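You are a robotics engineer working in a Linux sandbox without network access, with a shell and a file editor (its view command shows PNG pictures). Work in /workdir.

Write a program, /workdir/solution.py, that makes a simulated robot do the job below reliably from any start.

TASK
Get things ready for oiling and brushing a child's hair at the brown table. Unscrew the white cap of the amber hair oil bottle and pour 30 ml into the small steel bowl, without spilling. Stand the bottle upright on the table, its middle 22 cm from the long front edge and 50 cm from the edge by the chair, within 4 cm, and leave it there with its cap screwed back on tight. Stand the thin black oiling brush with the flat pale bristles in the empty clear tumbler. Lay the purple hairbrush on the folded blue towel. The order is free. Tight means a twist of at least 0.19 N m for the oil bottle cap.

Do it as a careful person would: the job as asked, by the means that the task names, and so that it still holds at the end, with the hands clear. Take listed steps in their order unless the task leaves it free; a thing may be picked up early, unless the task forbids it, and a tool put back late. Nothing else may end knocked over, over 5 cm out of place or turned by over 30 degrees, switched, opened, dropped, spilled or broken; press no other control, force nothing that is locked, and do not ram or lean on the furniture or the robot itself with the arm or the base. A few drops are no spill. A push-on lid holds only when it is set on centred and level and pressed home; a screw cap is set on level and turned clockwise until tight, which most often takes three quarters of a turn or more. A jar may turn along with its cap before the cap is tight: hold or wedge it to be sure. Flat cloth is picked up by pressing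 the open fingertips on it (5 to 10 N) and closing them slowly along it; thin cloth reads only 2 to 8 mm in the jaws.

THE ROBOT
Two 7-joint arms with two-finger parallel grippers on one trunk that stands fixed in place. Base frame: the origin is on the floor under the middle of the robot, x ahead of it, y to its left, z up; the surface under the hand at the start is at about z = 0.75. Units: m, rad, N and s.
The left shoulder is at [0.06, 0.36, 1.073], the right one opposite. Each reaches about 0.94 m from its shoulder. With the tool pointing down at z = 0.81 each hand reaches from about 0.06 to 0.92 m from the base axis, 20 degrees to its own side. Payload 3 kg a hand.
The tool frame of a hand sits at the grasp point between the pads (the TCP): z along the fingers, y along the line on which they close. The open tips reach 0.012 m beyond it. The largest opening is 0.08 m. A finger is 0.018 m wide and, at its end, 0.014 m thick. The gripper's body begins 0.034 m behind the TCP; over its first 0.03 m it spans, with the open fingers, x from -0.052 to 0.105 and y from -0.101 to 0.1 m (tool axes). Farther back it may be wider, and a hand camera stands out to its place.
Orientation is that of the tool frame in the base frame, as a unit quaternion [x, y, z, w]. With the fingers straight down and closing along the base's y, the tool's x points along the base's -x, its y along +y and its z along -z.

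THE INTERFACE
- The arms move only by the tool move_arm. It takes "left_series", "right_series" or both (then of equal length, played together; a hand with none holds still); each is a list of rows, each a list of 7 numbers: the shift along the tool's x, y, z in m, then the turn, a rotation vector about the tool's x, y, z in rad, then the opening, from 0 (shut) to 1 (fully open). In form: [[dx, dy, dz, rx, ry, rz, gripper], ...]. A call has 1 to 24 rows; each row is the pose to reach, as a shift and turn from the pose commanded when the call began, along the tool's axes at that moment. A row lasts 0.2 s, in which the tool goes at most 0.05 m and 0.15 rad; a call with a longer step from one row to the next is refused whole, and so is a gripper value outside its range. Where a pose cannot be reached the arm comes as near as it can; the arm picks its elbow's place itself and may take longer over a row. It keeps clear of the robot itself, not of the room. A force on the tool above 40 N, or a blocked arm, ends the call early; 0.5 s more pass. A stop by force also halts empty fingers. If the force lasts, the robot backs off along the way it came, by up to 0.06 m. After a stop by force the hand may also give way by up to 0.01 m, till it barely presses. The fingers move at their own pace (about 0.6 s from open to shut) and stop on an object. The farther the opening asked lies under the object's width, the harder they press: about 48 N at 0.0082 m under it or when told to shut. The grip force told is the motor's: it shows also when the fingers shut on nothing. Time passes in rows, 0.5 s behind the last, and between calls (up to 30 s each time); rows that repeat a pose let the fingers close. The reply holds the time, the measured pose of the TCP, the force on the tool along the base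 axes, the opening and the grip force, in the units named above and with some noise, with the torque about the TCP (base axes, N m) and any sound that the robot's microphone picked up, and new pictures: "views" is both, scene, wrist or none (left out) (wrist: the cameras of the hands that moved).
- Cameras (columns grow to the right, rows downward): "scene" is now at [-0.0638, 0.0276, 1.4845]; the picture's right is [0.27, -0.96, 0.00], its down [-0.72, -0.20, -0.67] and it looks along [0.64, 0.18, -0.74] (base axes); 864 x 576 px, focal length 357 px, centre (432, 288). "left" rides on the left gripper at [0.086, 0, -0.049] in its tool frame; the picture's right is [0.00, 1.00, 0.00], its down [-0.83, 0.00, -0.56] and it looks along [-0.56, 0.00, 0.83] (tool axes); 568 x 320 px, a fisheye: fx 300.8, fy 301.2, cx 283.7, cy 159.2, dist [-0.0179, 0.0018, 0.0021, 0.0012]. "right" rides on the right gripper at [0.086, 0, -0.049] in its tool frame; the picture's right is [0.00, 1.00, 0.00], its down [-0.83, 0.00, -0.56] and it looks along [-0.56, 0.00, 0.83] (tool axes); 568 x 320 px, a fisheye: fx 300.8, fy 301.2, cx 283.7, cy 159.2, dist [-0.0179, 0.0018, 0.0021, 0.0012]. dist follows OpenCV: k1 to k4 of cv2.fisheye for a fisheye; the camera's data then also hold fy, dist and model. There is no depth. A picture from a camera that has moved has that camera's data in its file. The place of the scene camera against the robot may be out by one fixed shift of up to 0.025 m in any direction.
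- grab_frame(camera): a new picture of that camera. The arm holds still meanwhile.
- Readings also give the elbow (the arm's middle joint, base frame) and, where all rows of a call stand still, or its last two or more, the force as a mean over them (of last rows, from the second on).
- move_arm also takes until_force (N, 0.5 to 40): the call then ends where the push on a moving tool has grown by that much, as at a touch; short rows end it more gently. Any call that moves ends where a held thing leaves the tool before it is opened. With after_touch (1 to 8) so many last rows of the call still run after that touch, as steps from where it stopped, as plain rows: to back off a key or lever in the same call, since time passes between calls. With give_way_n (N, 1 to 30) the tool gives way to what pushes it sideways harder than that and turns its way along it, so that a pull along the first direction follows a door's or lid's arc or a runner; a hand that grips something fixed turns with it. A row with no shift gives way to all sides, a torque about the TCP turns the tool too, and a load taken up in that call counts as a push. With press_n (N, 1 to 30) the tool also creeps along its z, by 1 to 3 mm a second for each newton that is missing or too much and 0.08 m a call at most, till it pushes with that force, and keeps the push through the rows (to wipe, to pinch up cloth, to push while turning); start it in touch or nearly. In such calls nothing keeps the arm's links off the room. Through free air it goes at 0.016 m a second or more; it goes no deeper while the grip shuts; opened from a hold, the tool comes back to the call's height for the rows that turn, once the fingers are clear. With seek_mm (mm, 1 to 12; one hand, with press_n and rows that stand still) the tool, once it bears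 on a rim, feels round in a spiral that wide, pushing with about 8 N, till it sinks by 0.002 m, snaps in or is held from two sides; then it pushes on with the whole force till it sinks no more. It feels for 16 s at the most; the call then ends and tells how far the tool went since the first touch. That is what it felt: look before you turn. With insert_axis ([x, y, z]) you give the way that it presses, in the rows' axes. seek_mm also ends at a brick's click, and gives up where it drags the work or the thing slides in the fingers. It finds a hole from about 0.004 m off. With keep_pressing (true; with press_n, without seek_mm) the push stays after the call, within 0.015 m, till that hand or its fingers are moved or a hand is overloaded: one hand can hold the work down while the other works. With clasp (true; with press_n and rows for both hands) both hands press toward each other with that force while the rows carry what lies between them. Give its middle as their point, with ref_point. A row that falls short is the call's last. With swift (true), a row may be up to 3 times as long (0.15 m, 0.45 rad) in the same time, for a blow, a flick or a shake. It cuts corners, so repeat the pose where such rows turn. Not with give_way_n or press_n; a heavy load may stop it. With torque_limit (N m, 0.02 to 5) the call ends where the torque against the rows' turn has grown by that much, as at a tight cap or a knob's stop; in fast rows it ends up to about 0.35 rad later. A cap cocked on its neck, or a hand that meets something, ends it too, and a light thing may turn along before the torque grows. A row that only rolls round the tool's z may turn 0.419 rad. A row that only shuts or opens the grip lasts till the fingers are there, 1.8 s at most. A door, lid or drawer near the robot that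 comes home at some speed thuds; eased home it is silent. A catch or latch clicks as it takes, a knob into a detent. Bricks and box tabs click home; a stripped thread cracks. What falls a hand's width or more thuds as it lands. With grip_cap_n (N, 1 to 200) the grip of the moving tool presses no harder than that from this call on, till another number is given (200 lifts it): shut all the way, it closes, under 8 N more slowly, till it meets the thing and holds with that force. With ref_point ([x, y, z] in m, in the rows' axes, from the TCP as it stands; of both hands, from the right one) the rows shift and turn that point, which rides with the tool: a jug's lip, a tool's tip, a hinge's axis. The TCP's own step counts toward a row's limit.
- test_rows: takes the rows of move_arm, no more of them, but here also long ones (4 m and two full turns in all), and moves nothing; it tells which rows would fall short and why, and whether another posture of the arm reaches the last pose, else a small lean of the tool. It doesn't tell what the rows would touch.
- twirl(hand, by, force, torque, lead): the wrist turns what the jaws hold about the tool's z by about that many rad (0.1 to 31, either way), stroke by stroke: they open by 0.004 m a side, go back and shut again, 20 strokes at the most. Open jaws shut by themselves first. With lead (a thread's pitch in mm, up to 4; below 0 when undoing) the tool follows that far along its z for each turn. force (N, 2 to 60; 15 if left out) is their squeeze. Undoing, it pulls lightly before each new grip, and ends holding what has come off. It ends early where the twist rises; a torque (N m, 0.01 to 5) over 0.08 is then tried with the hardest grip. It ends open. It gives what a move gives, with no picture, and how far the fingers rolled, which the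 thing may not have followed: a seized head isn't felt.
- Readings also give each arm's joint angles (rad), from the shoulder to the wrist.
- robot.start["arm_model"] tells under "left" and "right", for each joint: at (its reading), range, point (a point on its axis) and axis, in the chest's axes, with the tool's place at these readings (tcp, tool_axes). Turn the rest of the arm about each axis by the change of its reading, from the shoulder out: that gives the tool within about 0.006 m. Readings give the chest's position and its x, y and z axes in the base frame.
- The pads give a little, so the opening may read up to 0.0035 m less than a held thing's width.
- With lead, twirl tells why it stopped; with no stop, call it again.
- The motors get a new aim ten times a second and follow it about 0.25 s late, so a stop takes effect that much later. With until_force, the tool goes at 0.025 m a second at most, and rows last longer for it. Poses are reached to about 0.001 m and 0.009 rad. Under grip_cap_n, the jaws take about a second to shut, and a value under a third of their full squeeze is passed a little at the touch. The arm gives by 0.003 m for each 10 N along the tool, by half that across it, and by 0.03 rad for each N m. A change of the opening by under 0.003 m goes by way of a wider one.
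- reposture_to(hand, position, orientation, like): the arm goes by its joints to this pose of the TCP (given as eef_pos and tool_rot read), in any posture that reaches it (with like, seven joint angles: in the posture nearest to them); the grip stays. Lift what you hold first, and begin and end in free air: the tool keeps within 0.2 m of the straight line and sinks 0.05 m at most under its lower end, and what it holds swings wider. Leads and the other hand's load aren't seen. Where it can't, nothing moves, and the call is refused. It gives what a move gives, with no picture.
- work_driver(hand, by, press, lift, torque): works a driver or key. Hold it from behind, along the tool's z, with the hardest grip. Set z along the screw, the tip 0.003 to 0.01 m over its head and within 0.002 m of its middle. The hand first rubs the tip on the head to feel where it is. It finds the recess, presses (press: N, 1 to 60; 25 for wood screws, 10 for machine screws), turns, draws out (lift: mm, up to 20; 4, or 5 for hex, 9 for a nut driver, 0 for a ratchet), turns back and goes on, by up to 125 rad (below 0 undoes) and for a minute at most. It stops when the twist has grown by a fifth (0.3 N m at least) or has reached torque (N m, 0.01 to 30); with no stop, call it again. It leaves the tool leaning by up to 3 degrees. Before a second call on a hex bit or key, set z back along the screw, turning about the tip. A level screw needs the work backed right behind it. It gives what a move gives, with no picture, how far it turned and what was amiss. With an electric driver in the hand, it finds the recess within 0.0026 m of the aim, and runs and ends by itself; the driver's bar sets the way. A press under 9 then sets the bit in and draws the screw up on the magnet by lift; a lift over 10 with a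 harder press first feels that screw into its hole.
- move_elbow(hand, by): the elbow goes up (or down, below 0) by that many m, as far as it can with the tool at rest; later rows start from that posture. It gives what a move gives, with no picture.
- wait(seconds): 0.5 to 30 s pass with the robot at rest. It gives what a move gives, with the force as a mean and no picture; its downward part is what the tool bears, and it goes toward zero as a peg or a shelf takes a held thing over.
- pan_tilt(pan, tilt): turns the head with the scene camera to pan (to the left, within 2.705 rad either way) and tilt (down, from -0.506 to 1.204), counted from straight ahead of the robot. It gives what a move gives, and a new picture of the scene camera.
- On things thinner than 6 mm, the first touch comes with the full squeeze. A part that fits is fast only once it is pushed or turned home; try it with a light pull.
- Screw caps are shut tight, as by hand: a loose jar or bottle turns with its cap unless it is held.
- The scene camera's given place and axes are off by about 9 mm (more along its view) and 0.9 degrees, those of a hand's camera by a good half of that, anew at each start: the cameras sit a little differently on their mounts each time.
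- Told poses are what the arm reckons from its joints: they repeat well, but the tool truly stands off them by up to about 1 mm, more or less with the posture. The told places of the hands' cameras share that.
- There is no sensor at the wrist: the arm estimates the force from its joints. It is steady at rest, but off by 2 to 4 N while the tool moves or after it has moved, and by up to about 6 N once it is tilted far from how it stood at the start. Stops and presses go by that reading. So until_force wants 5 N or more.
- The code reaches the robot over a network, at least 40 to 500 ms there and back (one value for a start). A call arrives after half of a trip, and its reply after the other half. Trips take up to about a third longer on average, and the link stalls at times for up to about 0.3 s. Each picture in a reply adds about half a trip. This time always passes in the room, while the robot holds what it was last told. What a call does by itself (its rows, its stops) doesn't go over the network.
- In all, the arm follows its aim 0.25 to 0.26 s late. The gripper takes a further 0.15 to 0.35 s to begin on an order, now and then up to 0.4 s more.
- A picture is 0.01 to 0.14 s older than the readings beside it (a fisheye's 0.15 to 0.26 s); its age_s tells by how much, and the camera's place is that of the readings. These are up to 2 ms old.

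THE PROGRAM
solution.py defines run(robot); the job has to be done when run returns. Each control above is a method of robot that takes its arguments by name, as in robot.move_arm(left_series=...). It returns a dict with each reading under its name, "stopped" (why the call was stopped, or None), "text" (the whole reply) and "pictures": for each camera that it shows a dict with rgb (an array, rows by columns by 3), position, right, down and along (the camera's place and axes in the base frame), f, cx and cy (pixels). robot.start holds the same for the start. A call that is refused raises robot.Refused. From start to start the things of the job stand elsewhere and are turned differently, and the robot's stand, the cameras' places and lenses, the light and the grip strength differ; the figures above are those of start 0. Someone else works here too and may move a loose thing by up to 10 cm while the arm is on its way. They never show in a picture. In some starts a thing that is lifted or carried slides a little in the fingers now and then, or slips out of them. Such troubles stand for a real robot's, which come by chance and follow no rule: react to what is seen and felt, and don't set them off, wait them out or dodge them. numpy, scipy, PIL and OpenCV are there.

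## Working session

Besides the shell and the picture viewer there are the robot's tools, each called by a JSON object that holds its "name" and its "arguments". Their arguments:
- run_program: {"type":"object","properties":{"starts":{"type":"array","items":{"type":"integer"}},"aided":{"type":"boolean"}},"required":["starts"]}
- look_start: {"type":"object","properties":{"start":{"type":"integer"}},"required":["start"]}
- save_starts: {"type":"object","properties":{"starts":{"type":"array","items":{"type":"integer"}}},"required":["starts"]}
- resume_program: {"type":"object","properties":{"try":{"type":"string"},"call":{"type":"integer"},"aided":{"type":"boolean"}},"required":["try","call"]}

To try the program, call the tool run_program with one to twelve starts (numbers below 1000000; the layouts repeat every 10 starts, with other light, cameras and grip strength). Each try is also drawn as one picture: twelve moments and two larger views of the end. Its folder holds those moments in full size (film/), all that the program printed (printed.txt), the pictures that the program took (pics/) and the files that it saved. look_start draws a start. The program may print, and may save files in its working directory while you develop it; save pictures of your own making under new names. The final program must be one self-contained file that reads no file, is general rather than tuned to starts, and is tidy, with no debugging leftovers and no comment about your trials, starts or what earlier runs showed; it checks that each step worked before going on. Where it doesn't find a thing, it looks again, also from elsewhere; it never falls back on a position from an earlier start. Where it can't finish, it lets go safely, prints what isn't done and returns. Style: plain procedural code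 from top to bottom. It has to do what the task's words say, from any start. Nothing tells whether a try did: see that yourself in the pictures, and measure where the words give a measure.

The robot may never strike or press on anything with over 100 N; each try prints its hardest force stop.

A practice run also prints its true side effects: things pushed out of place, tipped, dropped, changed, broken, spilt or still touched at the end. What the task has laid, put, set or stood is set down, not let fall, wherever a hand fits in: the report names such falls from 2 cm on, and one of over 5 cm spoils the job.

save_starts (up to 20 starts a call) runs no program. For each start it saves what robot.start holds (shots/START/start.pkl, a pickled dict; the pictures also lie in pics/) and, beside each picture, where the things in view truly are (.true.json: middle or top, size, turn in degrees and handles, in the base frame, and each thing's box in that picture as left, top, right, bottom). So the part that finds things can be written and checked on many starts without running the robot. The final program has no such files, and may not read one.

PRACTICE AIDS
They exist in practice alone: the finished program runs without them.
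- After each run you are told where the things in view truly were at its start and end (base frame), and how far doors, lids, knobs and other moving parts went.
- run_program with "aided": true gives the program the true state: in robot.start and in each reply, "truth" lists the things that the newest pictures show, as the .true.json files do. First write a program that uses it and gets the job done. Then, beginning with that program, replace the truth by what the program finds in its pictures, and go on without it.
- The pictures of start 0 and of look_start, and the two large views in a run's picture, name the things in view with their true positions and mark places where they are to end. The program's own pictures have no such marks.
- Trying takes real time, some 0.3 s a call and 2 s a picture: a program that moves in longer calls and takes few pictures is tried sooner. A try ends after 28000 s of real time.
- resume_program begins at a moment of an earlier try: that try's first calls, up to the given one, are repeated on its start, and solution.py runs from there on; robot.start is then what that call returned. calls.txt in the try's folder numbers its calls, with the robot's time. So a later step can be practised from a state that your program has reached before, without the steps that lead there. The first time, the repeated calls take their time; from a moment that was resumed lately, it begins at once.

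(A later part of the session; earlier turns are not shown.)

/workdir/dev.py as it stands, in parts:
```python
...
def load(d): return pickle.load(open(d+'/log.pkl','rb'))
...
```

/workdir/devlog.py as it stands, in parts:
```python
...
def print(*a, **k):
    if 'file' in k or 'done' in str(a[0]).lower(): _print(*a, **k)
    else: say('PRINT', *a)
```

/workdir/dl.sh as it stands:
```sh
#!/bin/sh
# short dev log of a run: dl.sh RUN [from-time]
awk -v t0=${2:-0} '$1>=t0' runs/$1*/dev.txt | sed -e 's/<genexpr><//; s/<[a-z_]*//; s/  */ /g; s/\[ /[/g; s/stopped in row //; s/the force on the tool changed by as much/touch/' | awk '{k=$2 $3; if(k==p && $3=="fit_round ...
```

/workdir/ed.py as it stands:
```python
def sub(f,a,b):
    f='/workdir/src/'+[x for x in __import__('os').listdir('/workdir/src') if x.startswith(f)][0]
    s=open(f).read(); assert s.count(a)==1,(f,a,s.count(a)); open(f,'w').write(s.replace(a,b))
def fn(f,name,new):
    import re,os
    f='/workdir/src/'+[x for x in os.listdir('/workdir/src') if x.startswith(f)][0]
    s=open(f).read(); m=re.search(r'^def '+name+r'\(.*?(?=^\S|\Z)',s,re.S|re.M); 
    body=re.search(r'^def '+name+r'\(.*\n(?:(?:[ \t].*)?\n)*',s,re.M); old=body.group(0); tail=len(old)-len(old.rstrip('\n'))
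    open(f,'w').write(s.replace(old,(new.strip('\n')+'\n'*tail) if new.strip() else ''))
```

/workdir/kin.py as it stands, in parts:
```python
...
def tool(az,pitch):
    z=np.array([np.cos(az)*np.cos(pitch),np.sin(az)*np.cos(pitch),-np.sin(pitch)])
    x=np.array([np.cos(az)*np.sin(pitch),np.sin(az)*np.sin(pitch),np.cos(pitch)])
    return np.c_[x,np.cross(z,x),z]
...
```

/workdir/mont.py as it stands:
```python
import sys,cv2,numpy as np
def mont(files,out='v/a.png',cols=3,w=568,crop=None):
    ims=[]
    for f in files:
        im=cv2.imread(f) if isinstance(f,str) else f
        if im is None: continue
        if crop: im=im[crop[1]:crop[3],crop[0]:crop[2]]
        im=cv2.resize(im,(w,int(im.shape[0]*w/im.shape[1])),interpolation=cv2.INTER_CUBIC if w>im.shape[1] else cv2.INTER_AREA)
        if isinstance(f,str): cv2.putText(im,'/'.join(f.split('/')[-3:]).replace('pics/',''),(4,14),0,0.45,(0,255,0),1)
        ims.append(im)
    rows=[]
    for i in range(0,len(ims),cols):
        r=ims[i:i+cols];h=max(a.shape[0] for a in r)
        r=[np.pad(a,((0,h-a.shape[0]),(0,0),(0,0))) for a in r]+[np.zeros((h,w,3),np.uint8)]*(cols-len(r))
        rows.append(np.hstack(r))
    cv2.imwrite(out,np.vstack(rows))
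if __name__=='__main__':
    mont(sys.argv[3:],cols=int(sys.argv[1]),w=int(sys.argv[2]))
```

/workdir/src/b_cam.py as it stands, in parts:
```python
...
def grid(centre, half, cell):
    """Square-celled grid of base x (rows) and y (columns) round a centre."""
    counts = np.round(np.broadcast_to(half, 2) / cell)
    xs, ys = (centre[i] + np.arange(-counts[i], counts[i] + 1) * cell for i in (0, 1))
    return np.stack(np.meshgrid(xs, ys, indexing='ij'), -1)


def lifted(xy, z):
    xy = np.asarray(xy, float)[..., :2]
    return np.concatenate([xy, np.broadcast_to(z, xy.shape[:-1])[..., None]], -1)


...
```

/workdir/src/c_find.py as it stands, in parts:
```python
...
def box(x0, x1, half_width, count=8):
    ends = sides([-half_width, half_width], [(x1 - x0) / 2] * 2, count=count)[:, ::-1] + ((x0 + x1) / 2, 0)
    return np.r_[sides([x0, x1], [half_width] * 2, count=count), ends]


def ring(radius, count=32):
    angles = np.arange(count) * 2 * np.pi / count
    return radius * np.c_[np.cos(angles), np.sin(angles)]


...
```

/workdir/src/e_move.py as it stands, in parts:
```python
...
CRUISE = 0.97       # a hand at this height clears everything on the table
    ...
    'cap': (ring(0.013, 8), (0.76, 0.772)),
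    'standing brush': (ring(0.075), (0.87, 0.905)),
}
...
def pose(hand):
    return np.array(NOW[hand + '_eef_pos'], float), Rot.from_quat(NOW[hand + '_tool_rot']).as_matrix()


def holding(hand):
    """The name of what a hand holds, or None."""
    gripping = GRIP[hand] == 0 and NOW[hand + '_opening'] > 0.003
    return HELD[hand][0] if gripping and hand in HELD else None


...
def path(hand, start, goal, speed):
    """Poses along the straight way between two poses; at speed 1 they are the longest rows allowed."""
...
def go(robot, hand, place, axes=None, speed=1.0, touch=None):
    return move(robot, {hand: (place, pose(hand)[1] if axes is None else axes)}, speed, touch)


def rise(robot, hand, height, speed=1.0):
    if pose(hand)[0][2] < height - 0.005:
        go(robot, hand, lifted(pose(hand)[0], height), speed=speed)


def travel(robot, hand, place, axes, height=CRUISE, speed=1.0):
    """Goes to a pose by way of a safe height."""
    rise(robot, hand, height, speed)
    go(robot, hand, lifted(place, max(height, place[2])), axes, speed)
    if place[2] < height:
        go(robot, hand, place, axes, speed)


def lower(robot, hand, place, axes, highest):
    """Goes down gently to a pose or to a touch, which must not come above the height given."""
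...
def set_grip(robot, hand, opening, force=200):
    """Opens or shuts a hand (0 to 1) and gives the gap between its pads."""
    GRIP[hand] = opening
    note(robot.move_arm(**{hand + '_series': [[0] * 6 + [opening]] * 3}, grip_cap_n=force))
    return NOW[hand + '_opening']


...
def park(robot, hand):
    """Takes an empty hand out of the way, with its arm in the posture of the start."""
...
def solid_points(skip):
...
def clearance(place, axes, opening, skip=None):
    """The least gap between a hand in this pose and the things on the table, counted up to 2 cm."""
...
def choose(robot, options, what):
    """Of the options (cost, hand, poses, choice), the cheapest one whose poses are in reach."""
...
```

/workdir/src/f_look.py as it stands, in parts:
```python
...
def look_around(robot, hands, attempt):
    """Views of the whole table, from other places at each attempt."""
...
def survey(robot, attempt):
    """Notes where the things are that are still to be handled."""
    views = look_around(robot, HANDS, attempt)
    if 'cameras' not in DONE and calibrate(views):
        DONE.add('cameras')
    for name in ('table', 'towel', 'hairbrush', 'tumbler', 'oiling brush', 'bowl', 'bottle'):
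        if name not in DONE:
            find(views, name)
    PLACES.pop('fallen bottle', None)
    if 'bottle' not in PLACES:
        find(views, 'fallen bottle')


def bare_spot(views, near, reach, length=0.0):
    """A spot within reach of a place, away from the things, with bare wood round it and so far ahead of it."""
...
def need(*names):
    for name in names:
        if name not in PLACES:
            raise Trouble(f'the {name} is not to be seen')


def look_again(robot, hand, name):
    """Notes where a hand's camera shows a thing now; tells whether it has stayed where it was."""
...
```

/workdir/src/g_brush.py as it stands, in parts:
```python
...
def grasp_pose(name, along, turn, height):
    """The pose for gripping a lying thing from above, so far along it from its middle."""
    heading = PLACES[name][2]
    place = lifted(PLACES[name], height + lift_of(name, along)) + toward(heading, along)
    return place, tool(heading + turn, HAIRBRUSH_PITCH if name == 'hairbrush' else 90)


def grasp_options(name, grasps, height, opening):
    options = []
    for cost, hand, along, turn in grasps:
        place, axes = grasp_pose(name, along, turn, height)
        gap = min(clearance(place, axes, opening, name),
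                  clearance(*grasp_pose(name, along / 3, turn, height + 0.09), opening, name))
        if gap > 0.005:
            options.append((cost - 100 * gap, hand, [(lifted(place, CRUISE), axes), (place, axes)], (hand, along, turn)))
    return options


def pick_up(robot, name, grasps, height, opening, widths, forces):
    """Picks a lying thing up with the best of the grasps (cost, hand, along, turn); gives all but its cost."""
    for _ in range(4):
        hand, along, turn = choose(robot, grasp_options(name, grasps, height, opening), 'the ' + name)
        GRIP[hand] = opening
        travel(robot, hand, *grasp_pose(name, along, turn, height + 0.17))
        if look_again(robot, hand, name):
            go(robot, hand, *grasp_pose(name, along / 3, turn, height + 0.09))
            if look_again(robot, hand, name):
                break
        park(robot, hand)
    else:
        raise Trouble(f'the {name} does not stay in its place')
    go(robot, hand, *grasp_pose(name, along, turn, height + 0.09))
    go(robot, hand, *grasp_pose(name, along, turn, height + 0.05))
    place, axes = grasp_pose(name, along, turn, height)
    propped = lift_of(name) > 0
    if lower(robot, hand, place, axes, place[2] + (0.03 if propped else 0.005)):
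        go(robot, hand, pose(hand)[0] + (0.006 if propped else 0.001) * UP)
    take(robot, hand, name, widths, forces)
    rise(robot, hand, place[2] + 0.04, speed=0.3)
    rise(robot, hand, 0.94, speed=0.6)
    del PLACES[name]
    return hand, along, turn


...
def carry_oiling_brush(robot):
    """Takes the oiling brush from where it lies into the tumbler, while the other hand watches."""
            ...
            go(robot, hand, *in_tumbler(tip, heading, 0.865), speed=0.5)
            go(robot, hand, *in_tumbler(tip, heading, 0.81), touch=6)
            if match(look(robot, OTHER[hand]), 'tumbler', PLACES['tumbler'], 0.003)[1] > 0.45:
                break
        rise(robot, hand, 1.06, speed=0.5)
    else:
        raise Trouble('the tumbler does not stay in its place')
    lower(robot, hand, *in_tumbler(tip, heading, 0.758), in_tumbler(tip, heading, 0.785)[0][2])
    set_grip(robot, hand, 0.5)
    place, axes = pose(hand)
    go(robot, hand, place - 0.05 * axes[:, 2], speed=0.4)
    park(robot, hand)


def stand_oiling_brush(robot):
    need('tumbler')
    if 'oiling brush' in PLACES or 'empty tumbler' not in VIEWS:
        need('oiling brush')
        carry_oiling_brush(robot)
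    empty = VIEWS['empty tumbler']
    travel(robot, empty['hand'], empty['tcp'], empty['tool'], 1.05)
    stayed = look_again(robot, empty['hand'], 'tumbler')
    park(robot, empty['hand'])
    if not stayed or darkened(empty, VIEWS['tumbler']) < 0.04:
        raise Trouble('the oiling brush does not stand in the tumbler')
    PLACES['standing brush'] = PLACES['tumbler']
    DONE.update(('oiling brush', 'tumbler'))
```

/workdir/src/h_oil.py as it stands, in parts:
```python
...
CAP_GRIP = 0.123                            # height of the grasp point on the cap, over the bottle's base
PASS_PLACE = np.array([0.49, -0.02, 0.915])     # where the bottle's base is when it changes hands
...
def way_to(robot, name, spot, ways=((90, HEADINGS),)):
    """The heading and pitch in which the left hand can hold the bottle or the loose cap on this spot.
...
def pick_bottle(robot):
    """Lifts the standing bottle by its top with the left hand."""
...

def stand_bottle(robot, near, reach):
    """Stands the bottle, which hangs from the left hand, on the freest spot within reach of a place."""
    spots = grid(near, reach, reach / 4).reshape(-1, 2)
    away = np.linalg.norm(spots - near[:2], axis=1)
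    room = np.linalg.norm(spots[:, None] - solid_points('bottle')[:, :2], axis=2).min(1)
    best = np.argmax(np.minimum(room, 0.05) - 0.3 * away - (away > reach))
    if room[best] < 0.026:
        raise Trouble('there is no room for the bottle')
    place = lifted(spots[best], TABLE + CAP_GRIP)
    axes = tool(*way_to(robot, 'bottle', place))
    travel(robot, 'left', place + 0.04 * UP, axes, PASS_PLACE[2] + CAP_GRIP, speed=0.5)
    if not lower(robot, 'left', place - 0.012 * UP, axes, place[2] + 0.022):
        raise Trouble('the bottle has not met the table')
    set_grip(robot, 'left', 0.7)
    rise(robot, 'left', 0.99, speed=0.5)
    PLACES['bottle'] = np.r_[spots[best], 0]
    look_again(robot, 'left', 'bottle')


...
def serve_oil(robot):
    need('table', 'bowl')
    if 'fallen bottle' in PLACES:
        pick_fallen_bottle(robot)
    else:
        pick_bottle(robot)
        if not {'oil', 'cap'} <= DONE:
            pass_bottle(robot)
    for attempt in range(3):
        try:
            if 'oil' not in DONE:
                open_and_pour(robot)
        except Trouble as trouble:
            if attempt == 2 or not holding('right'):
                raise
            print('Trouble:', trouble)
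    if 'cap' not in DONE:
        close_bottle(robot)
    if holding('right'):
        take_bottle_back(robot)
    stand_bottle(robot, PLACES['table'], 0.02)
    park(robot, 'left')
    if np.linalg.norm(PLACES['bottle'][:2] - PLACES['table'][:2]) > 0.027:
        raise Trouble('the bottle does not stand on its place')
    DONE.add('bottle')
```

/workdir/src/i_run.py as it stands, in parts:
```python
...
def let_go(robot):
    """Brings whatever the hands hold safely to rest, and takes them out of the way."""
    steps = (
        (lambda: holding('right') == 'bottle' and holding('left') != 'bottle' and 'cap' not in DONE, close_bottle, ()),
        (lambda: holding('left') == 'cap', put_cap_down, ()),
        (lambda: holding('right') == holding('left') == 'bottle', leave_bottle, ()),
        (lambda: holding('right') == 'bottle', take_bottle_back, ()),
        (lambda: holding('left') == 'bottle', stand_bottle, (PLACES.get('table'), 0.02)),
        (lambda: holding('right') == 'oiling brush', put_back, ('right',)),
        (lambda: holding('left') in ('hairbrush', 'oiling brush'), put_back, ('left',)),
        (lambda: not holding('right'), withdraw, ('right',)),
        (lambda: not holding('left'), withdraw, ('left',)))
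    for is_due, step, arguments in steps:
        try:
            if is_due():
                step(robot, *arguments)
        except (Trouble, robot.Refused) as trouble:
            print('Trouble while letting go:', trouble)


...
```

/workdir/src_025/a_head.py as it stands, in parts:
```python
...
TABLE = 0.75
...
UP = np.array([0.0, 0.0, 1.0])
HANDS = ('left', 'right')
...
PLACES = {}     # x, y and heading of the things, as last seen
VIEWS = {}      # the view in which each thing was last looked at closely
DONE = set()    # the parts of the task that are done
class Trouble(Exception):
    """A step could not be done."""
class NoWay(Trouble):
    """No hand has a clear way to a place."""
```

```bash
cd /workdir && W=170 ./dl.sh 029_start20 | grep -v read_oil | head -90; ls runs/029_start20; cat runs/029_start20/printed.txt | tail -5
```

```text
 28.4 #9 calibrate survey True {'left': array([-0.0025, -0.0009, 0.0079, -0.0036, -0.0076, -0.0007]), 'right': array([-0.0042, 0.0024, -0.0032, -0.0021, 0.0092, -0.0013])
 28.4 #9 match find table [0.568 0.012 0. ] 0.75 
 28.4 #9 match find towel [0.456 0.382 85. ] 0.70 err [3. -10.] -1 
 28.4 #9 match find hairbrush [0.429 0.002 270. ] 0.74 err [-2. 2.] 0 cpu 2.7
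 28.4 #9 match find hairbrush [0.419 0.015 269. ] 0.32 err [-12. 15.] -1 cpu 2.7
 28.4 #9 match find hairbrush [0.413 0.024 270. ] 0.27 err [-18. 24.] 0 cpu 2.7
 28.4 #9 match find tumbler [0.676 0.049 0. ] 0.84 err [-1. 1.] 132 cpu 2.9
 28.4 #9 match find oiling brush [0.537 -0.135 122.5 ] 0.83 err [-2. 1.] 0 cpu 3.0
 28.4 #9 match find bowl [0.397 -0.188 0. ] 0.75 err [-0. -1.] 57 
 28.4 #9 match find bottle [0.517 0.017 0. ] 0.73 err [-1. 0.] 152 
 28.4 PRINT Trouble: there is no clear way to the hairbrush
 28.4 TROUBLE there is no clear way to the hairbrush
 87.5 #19 match find table [0.566 0.012 0. ] 0.75 
 87.5 #19 match find towel [0.456 0.386 85. ] 0.72 err [3. -6.] -1 
 87.5 #19 match find hairbrush [0.429 0.002 270. ] 0.73 err [-2. 2.] 0 cpu 2.5
 87.5 #19 match find hairbrush [0.429 0.085 89. ] 0.24 err [-2. 85.] 179 cpu 2.6
 87.5 #19 match find hairbrush [0.409 0.031 270. ] 0.25 err [-22. 31.] 0 cpu 2.6
 87.5 #19 match find tumbler [0.676 0.049 0. ] 0.89 err [-1. 1.] 132 cpu 2.7
 87.5 #19 match find oiling brush [0.538 -0.135 122.5 ] 0.82 err [-1. 1.] 0 cpu 2.9
 87.5 #19 match find bowl [0.397 -0.188 0. ] 0.74 err [-0. -1.] 57 
 87.5 #19 match find bottle [0.517 0.016 0. ] 0.74 err [-1. -1.] 152 
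 87.5 #19 choose pick_up the oiling brush ('right', -0.06, 180) of 42 
 109.4 #20 match look_again oiling brush [0.538 -0.134 122.5 ] 0.88 err [-1. 2.] 0 
 111.9 #21 match look_again oiling brush [0.538 -0.134 122.5 ] 0.82 err [-1. 2.] 0 
 118.5 #21 lower pick_up False z 0.7629 aim 0.7625 
 122.4 #21 set_grip take right 0.00 -> 0.0126 9.4N 
 123.7 #21 set_grip take right 0.00 -> 0.0126 18.4N 
 137.3 #21 choose watch_tumbler look into the tumbler (array([0.6659, 0.2287, 1.05 ]), array([-87., 42., 0.])) of 5 
 142.8 #22 match look_again tumbler [0.676 0.05 0. ] 0.92 err [-1. 2.] 132 
 142.8 #22 choose carry_oiling_brush the tumbler 93.64711717456984 of 6 
 149.2 #23 match look_again tumbler [0.677 0.051 0. ] 0.77 err [-0. 3.] 132 
 154.1 #24 match carry_oiling_brush tumbler [0.676 0.05 0. ] 0.67 err [-1. 2.] 132 
 161.2 STOP lower 22 (right hand): the force on the tool changed by as mu [] [0.6656, 0.2291, 1.0495] [0.6753, 0.0856, 0.8998]
 161.2 #24 lower carry_oiling_brush True z 0.8998 aim 0.8965 
 174.4 #25 match look_again tumbler [0.677 0.049 0. ] 0.83 err [-0. 1.] 132 
 180.1 #25 darkened stand_oiling_brush 0.256 
 180.1 #25 choose way_to the bottle (160, 90) of 9 
 185.5 #26 match look_again bottle [0.514 0.018 0. ] 1.06 err [-4. 1.] 152 
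 187.7 #27 match look_again bottle [0.513 0.019 0. ] 1.00 err [-5. 2.] 152 
 196.1 #29 fit_round fit_bottle [0.5174 0.0179 0.869 ] tilt [0. 0.] q 0.76 err [-0.6 0.9 -0. ] 
 202.4 #29 lower grip_top False z 0.8731 aim 0.8730 
 204.1 #29 set_grip take left 0.00 -> 0.0241 35.6N 
 221.0 #29 set_grip pass_bottle right 0.00 -> 0.0422 35.9N 
 232.7 #31 fit_round fit_bottle [0.489 -0.019 1.0342] tilt [-0.1 0.3] q 0.56 err [-1. 1. 0.2] 
 239.1 #31 lower grip_top False z 1.0374 aim 1.0381 
 241.1 #31 set_grip take left 0.00 -> 0.0241 35.9N 
 270.7 STOP unscrew_cap it has come off its thread and is still held ['rolled: -5.428'] [0.4895, -0.019, 1.0453] [0.4884, -0.0142, 0.9467]
 285.2 #32 bare_spot cap_spot [0.52 0.045] 
 285.2 #32 choose way_to the cap (180, 90) of 9 
 298.4 STOP lower 21 (left hand): the force on the tool changed by as muc [] [0.5204, 0.0448, 0.7635] [0.4897, -0.3001, 0.9474]
 298.4 #32 lower set_cap_down True z 0.7635 aim 0.7600 
 306.7 #32 choose set_up_pouring the bowl 105 of 6 
 311.3 #32 choose set_up_pouring look into the bowl (array([0.3768, -0.1126, 0.9171]), array([-255., 98., 0.])) of 6 
 316.0 #33 match look_again bowl [0.397 -0.185 0. ] 0.94 err [-0. 2.] 57 
 321.2 #34 match look_again bowl [0.397 -0.183 0. ] 0.92 err [-0. 4.] 57 
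 380.8 #64 choose way_to the cap (180, 90) of 16 
 386.4 #65 fit_loose_cap locate_cap 1.00 [0.52 0.045 0. ] None err [-1. 0.] -50 
 391.9 #67 fit_loose_cap locate_cap 1.00 [0.52 0.046 0. ] None err [-1. 1.] -50 
 391.9 #67 fit_round fetch_cap [0.5198 0.0459 0.761 ] tilt [0. 0.] q 0.98 err [-1.2 0.9 0. ] 
 398.6 #67 lower grip_top False z 0.7657 aim 0.7650 
 400.4 #67 set_grip take left 0.00 -> 0.0241 36.0N 
 412.3 #68 fit_round cap_slide [0.5097 0.0401 1.0852] tilt [0. 0.] q 0.71 err [-0.3 1.1 0.2] 
 412.3 #68 cap_slide screw_cap_on 0.0015 
 427.2 #70 fit_round fit_bottle [0.4898 -0.0208 1.0349] tilt [-0.2 0.1] q 0.64 err [-1.2 1.2 -0.1] 
 434.2 STOP lower 17 (left hand): the force on the tool changed by as muc [] [0.4903, -0.0213, 1.0419] [0.4898, -0.016, 0.9454]
 434.2 #70 lower screw_cap_on True z 1.0419 aim 1.0363 
 460.9 STOP screw_cap_on the twist at the wrist rose to the torque asked for ['rolled: 4.485'] [0.4904, -0.0219, 1.0384] [0.4897, -0.016, 0.9452]
 473.0 #72 fit_round fit_bottle [0.4898 -0.0211 1.0334] tilt [-0.1 0.1] q 0.54 err [-1.2 0.9 -0.6] 
 479.2 #72 lower grip_top False z 1.0374 aim 1.0374 
 480.9 #72 set_grip take left 0.00 -> 0.0244 36.0N 
 492.1 PRINT Trouble: there is no clear way to the bottle
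 492.1 TROUBLE there is no clear way to the bottle
 492.1 PRINT Trouble while letting go: there is no clear way to the bottle
 495.9 PRINT Trouble: the left hand is not free
 495.9 TROUBLE the left hand is not free
 495.9 PRINT Trouble while letting go: there is no clear way to the bottle
 499.3 PRINT Trouble: the left hand is not free
 499.3 TROUBLE the left hand is not free
 499.3 PRINT Trouble while letting go: there is no clear way to the bottle
 502.7 PRINT Trouble: the left hand is not free
 502.7 TROUBLE the left hand is not free
 502.7 PRINT Trouble while letting go: there is no clear way to the bottle
 506.1 PRINT Trouble: the left hand is not free
 506.1 TROUBLE the left hand is not free
 506.1 PRINT Trouble while letting go: there is no clear way to the bottle
 509.6 PRINT Trouble: the left hand is not free
 509.6 TROUBLE the left hand is not free
 509.6 PRINT Trouble while letting go: there is no clear way to the bottle
 513.0 PRINT Trouble: the left hand is not free
 513.0 TROUBLE the left hand is not free
calls.txt
dev.txt
film
film.png
log.pkl
pics
printed.txt
solution.py
Not done: the hairbrush is not on the towel; the bottle is not on its place
```

View /workdir/start0/pics/000_scene.png

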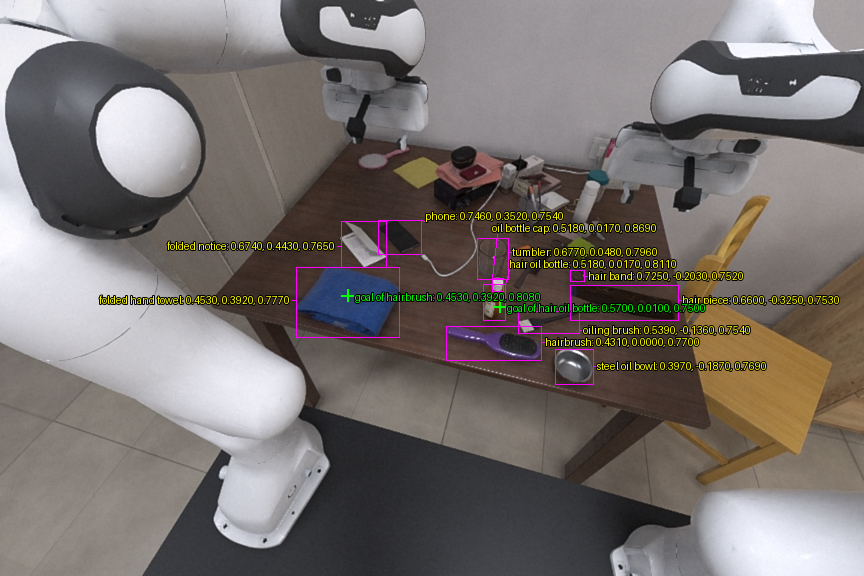

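```bash
cd /workdir; cat > t70.py <<'E'
from dev import *
import re
for d in sorted(glob.glob('runs/02[0-9]_*')+glob.glob('runs/01[5-9]_*')):
    if not os.path.exists(d+'/log.pkl'): continue
    try: txt=open(d+'/dev.txt').read()
    except: continue
    hs=re.findall(r'the tumbler (-?[\d.]+) of',txt)
    if not hs: continue
    L=load(d); T=L[-1].get('all') or {}
    if 'tumbler' in T and 'oiling brush' in T:
        o=np.array(T['oiling brush']['centre'])-T['tumbler']['centre']
        print(d,hs,o, 'dir %.0f'%np.degrees(np.arctan2(o[1],o[0])), T['oiling brush'].get('size'), T['oiling brush'].get('top'), T['tumbler']['centre'])
E
python3 t70.py
```

```text
runs/015_start1 ['96.52885536698517'] [-0.002  0.026  0.034] dir 94 [0.169, 0.034, 0.008] None [0.706, 0.116, 0.799]
runs/015_start2 ['89.18080605249986'] [0.001 0.023 0.036] dir 88 [0.169, 0.034, 0.008] None [0.753, 0.027, 0.796]
runs/019_start3 ['91.48746936421398'] [-0.002  0.025  0.035] dir 95 [0.169, 0.034, 0.008] None [0.779, 0.08, 0.798]
runs/019_start4 ['76.61609489458176'] [0.005 0.022 0.036] dir 77 [0.169, 0.034, 0.008] None [0.803, 0.098, 0.796]
runs/019_start5 ['93.1923752183059'] [-0.001  0.026  0.035] dir 92 [0.169, 0.034, 0.008] None [0.727, 0.072, 0.798]
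runs/020_start7 ['97.15390779313927'] [-0.001  0.023  0.036] dir 92 [0.169, 0.034, 0.008] None [0.67, 0.103, 0.796]
runs/024_start8 ['98.51037846748557'] [-0.004  0.022  0.036] dir 100 [0.169, 0.034, 0.008] None [0.716, 0.161, 0.796]
runs/025_start10 ['123.58261120126834'] [-0.011  0.02   0.036] dir 119 [0.169, 0.034, 0.008] None [0.677, 0.048, 0.796]
runs/025_start11 ['96.41450113925455'] [-0.003  0.026  0.034] dir 97 [0.169, 0.034, 0.008] None [0.707, 0.116, 0.799]
runs/025_start16 ['-73.2576193042231'] [ 0.007 -0.022  0.036] dir -72 [0.169, 0.034, 0.008] None [0.808, 0.182, 0.796]
runs/025_start19 ['-71.43077304705919'] [ 0.008 -0.022  0.036] dir -70 [0.169, 0.034, 0.008] None [0.699, 0.231, 0.796]
runs/029_start20 ['93.64711717456984'] [-0.001  0.023  0.036] dir 92 [0.169, 0.034, 0.008] None [0.677, 0.048, 0.796]
runs/029_start21 ['96.51402781522214'] [-0.004  0.026  0.034] dir 99 [0.169, 0.034, 0.008] None [0.707, 0.116, 0.799]
runs/029_start22 ['89.21603977732653'] [0.    0.023 0.036] dir 90 [0.169, 0.034, 0.008] None [0.753, 0.027, 0.796]
runs/029_start23 ['91.60306208975491'] [-0.001  0.025  0.035] dir 92 [0.169, 0.034, 0.008] None [0.78, 0.08, 0.798]
runs/029_start27 ['97.28974928454069'] [-0.003  0.023  0.036] dir 97 [0.169, 0.034, 0.008] None [0.67, 0.103, 0.796]
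runs/029_start28 ['98.51037846748557'] [-0.005  0.022  0.036] dir 103 [0.169, 0.034, 0.008] None [0.716, 0.161, 0.796]
```

```bash
cd /workdir && ls shots/0 shots/0/pics; python3 - <<'E'
import json,glob
for s in range(10):
    T={}
    for f in glob.glob(f'shots/{s}/pics/*.true.json')+glob.glob(f'shots/{s}/*.true.json'):
        d=json.load(open(f))
        for t in (d if isinstance(d,list) else d.get('things',d.get('truth',[]))): T[t['name']]=t
    if s==0: print(list(T)); print(T['hairbrush'])
    print(s,' | '.join('%s %.3f %.3f %4.0f'%(n[:9],*T[n]['centre'][:2],T[n].get('yaw',0)) for n in ('hairbrush','folded hand towel','oiling brush','tumbler','steel oil bowl','hair oil bottle') if n in T))
E
grep -h "find table" runs/0*/dev.txt | awk '{print $5,$6,$7,$8,$9}' | sort | uniq -c | sort -k2 | head -60
```

```text
shots/0:
pics
start.pkl

shots/0/pics:
000_left.json
000_left.png
000_left.true.json
000_right.json
000_right.png
000_right.true.json
000_scene.json
000_scene.png
000_scene.true.json
['hair oil bottle', 'steel oil bowl', 'table front strip', 'oiling brush', 'tumbler', 'hairbrush', 'folded hand towel', 'oil bottle cap', 'charging plug', 'hair piece', 'folded notice', 'hair band', 'phone']
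{'name': 'hairbrush', 'centre': [0.431, 0.0, 0.77], 'size': [0.234, 0.068, 0.04], 'yaw': -90.0, 'tilt': 3, 'foot_top_z': [0.748, 0.792], 'handles': [[0.43, 0.07, 0.759]], 'box': [31, -68, 165, 11]}
0 hairbrush 0.431 0.000  -90 | folded ha 0.453 0.392   86 | oiling br 0.539 -0.136  122 | tumbler 0.677 0.048 -132 | steel oil 0.397 -0.187  -57 | hair oil  0.518 0.017 -152
1 hairbrush 0.363 0.013   91 | folded ha 0.402 0.295  103 | oiling br 0.377 -0.275   94 | tumbler 0.707 0.116  169 | steel oil 0.499 -0.317  163 | hair oil  0.511 -0.009  -91
2 hairbrush 0.381 -0.050  -90 | folded ha 0.393 0.339   88 | oiling br 0.447 -0.378  172 | tumbler 0.753 0.027  -13 | steel oil 0.371 -0.232  168 | hair oil  0.479 0.001    0
3 hairbrush 0.431 -0.050  -90 | folded ha 0.476 0.184   -2 | oiling br 0.409 -0.309   35 | tumbler 0.780 0.080 -133 | steel oil 0.549 -0.130  165 | hair oil  0.576 0.044  103
4 hairbrush 0.390 0.043   92 | folded ha 0.440 0.330  -90 | oiling br 0.407 -0.222   80 | tumbler 0.803 0.098  -66 | steel oil 0.506 -0.086  -77 | hair oil  0.507 0.040   70
5 hairbrush 0.381 -0.050  -90 | folded ha 0.406 0.226   92 | oiling br 0.416 -0.433 -105 | tumbler 0.727 0.072  -62 | steel oil 0.486 -0.139  -21 | hair oil  0.481 -0.009   81
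6 hairbrush 0.385 -0.143  -86 | folded ha 0.458 0.314 -108 | oiling br 0.512 -0.378   -9 | tumbler 0.808 0.182  -58 | steel oil 0.507 -0.214  -78 | hair oil  0.492 0.088  151
7 hairbrush 0.381 -0.050  -90 | folded ha 0.391 0.300    3 | oiling br 0.450 -0.352   90 | tumbler 0.670 0.103 -100 | steel oil 0.360 -0.246   -2 | hair oil  0.511 -0.007 -112
8 hairbrush 0.384 -0.011  -77 | folded ha 0.402 0.279   66 | oiling br 0.498 -0.328   67 | tumbler 0.716 0.161    5 | steel oil 0.331 -0.270   73 | hair oil  0.537 -0.007   -4
9 hairbrush 0.392 0.032   81 | folded ha 0.490 0.330  -90 | oiling br 0.410 -0.180 -177 | tumbler 0.699 0.231   17 | steel oil 0.530 -0.070  -90 | hair oil  0.581 0.130  -36
      2 table [ 0.518 -0.036 0.
      3 table [ 0.52 -0.036 0.
      3 table [ 0.52 -0.038 0.
      1 table [ 0.52 -0.038 0.3333]
      2 table [ 0.52 0.012 -0.3333]
      1 table [ 0.52 0.014 -0.3333]
      1 table [ 0.52 0.064 -0.3333]
      1 table [ 0.568 0.014 -0.3333]
      5 table [ 0.57 -0.038 0.
      5 table [0.52 0.012 0. ]
      5 table [0.52 0.014 0. ]
      1 table [0.52 0.062 0. ]
      2 table [0.522 0.014 0. ]
      1 table [0.566 0.01 0. ]
      2 table [0.566 0.012 0. ]
      1 table [0.566 0.06 0. ]
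      2 table [0.566 0.062 0. ]
     14 table [0.568 0.012 0. ]
      4 table [0.568 0.06 0. ]
      7 table [0.568 0.062 0. ]
```

```bash
cd /workdir && cp -r src src_029 && python3 - <<'E'
from ed import *
sub('e',"""    'standing brush': (ring(0.075), (0.87, 0.905)),""","""    'standing brush': (box(0.04, 0.078, 0.015, 4), (0.87, 0.905)),""")
sub('g',"""    set_grip(robot, hand, 0.5)
    place, axes = pose(hand)
    go(robot, hand, place - 0.05 * axes[:, 2], speed=0.4)""","""    set_grip(robot, hand, 0.5)
    PLACES['standing brush'] = np.r_[PLACES['tumbler'][:2], heading]
    place, axes = pose(hand)
    go(robot, hand, place - 0.05 * axes[:, 2], speed=0.4)""")
sub('g',"""    PLACES['standing brush'] = PLACES['tumbler']
""","")
sub('g',"""        need('oiling brush')
        carry_oiling_brush(robot)""","""        need('oiling brush')
        PLACES.pop('standing brush', None)
        carry_oiling_brush(robot)""")
fn('g','grasp_options','''
def choose_grasp(robot, name, grasps, height, opening):
    """The best of the grasps (cost, hand, along, turn) on a lying thing; gives all but its cost."""
    options = []
    for cost, hand, along, turn in grasps:
        place, axes = grasp_pose(name, along, turn, height)
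        gap = min(clearance(place, axes, opening, name),
                  clearance(*grasp_pose(name, along / 3, turn, height + 0.09), opening, name))
        if gap > 0.005:
            poses = [(lifted(place, CRUISE), axes), (place, axes)]
            options.append((cost - 100 * gap, hand, poses, (hand, along, turn)))
    try:
        return choose(robot, options, 'the ' + name)
    except NoWay:
        if 'bottle' not in DONE or np.linalg.norm(PLACES['bottle'][:2] - PLACES[name][:2]) > 0.24:
            raise
    DONE.discard('bottle')
    pick_bottle(robot)
    stand_bottle_aside(robot)
    return choose_grasp(robot, name, grasps, height, opening)
''')
sub('g','''    """Picks a lying thing up with the best of the grasps (cost, hand, along, turn); gives all but its cost."""
    for _ in range(4):
        hand, along, turn = choose(robot, grasp_options(name, grasps, height, opening), 'the ' + name)''','''    """Picks a lying thing up with the best of the grasps; gives the hand and the grasp's place and turn."""
    for _ in range(4):
        hand, along, turn = choose_grasp(robot, name, grasps, height, opening)''')
sub('g','''    """The best of the grasps (cost, hand, along, turn) on a lying thing; gives all but its cost."""
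''','''    """The best of the grasps (cost, hand, along, turn) on a lying thing, without its cost.

    If the bottle, on its final place, bars them all, it is stood aside for the time being.
    """
''')
fn('h','stand_bottle','''
def bottle_spot(robot, near):
    """The freest spot close to a place on which the left hand can stand the bottle, and the hand's axes there."""
    spots = grid(near, 0.02, 0.005).reshape(-1, 2)
    away = np.linalg.norm(spots - near[:2], axis=1)
    room = np.linalg.norm(spots[:, None] - solid_points('bottle')[:, :2], axis=2).min(1)
    for best in np.argsort(0.3 * away - np.minimum(room, 0.05)):
        if away[best] < 0.0225 and room[best] > 0.026:
            try:
                return spots[best], tool(*way_to(robot, 'bottle', spots[best]))
            except NoWay:
                continue
    raise NoWay('there is no room for the bottle')


def stand_bottle(robot, near):
    """Stands the bottle, which hangs from the left hand, close to a place."""
    spot, axes = bottle_spot(robot, near)
    place = lifted(spot, TABLE + CAP_GRIP)
    travel(robot, 'left', place + 0.04 * UP, axes, PASS_PLACE[2] + CAP_GRIP, speed=0.5)
    if not lower(robot, 'left', place - 0.012 * UP, axes, place[2] + 0.022):
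        raise Trouble('the bottle has not met the table')
    set_grip(robot, 'left', 0.7)
    rise(robot, 'left', 0.99, speed=0.5)
    PLACES['bottle'] = np.r_[spot, 0]
    look_again(robot, 'left', 'bottle')
    park(robot, 'left')


def stand_bottle_aside(robot):
    stand_bottle(robot, bare_spot(VIEWS['table'], PLACES['table'][:2] + (0.04, 0), 0.15))
''')
sub('h',"""    stand_bottle(robot, PLACES['table'], 0.02)
    park(robot, 'left')
""","""    stand_bottle(robot, PLACES['table'])
""")
sub('h',"> 0.027:\n        raise Trouble('the bottle does not stand","> 0.03:\n        raise Trouble('the bottle does not stand")
sub('i',"""stand_bottle, (PLACES.get('table'), 0.02)),
""","""stand_bottle, (PLACES.get('table'),)),
        (lambda: holding('left') == 'bottle', stand_bottle_aside, ()),
""")
sub('f',"""    views = look_around(robot, HANDS, attempt)
""","""    views = VIEWS['table'] = look_around(robot, HANDS, attempt)
""")
sub('a',"VIEWS = {}      # the view in which each thing was last looked at closely","VIEWS = {}      # the view in which each thing was last looked at closely; for the table, those of the survey")
E
cat kin.py | head -70
```

```text
import numpy as np, pickle
from scipy.spatial.transform import Rotation as Rot
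S=pickle.load(open('/workdir/shots/0/start.pkl','rb'))
def mk(S,h):
    m=S['arm_model'][h]
    c=np.array(S['chest position'])
    return dict(at=np.array(m['at']),rng=np.array(m['range']),pt=np.array(m['point'])+c,ax=np.array(m['axis'])/np.linalg.norm(m['axis'],axis=1)[:,None],tcp=np.array(m['tcp'])+c,R=Rot.from_matrix(np.array(m['tool_axes']).T).as_matrix())
M={h:mk(S,h) for h in('left','right')}
def rodr(a,t):
    K=np.array([[0,-a[2],a[1]],[a[2],0,-a[0]],[-a[1],a[0],0]])
    return np.eye(3)+np.sin(t)*K+(1-np.cos(t))*K@K
def fk(h,q):
    m=M[h];R=np.eye(3);t=np.zeros(3);P=[];A=[]
    for i in range(7):
        p=R@m['pt'][i]+t;a=R@m['ax'][i];P.append(p);A.append(a)
        Ri=rodr(a,q[i]-m['at'][i]);R=Ri@R;t=Ri@(t-p)+p
    return R@m['tcp']+t,R@m['R'],np.array(P),np.array(A)
def ik(h,p,R,q0,it=150,null=0.05):
    m=M[h];q=np.array(q0,float);mid=m['rng'].mean(1);half=np.diff(m['rng'],axis=1)[:,0]/2
    for k in range(it):
        x,Rx,P,A=fk(h,q)
        e=np.r_[p-x,0.3*Rot.from_matrix(R@Rx.T).as_rotvec()]
        J=np.vstack([np.cross(A,x-P).T,0.3*A.T])
        Ji=J.T@np.linalg.inv(J@J.T+1e-4*np.eye(6))
        dq=Ji@e
        if k<it-10:
            u=(q-mid)/half
            dq+=(np.eye(7)-Ji@J)@(-null*(u**5*4+0.1*u))
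        dq*=min(1,0.3/(np.abs(dq).max()+1e-9))
        q=np.clip(q+dq,m['rng'][:,0],m['rng'][:,1])
    return q,np.linalg.norm(e),np.minimum(q-m['rng'][:,0],m['rng'][:,1]-q).min()
def tool(az,pitch):
    z=np.array([np.cos(az)*np.cos(pitch),np.sin(az)*np.cos(pitch),-np.sin(pitch)])
    x=np.array([np.cos(az)*np.sin(pitch),np.sin(az)*np.sin(pitch),np.cos(pitch)])
    return np.c_[x,np.cross(z,x),z]
if __name__=='__main__':
    np.set_printoptions(precision=2,suppress=True,linewidth=200)
    rng=np.random.default_rng(0)
    for h,azs in (('left',[0,-30,-60,-90,-120]),('right',[0,30,60,90,120])):
      for az in azs:
        for z in (0.81,):
            sols=[]
            for t in range(12):
                q0=M[h]['at']+rng.normal(size=7)*np.array([.5,.4,.5,.3,1.5,.8,1.5])
                q,e,mg=ik(h,np.array([0.53,0.03,z]),tool(np.radians(az),0.0),q0)
                if e<1e-3 and not any(np.abs(q-s[0]).max()<0.4 for s in sols): sols.append((q,mg))
            for q,mg in sorted(sols,key=lambda s:-s[1]):
                _,_,P,_=fk(h,q)
                print(h,az,z,q,round(mg,2),'elbow',P[3],'wrist',P[5])
```

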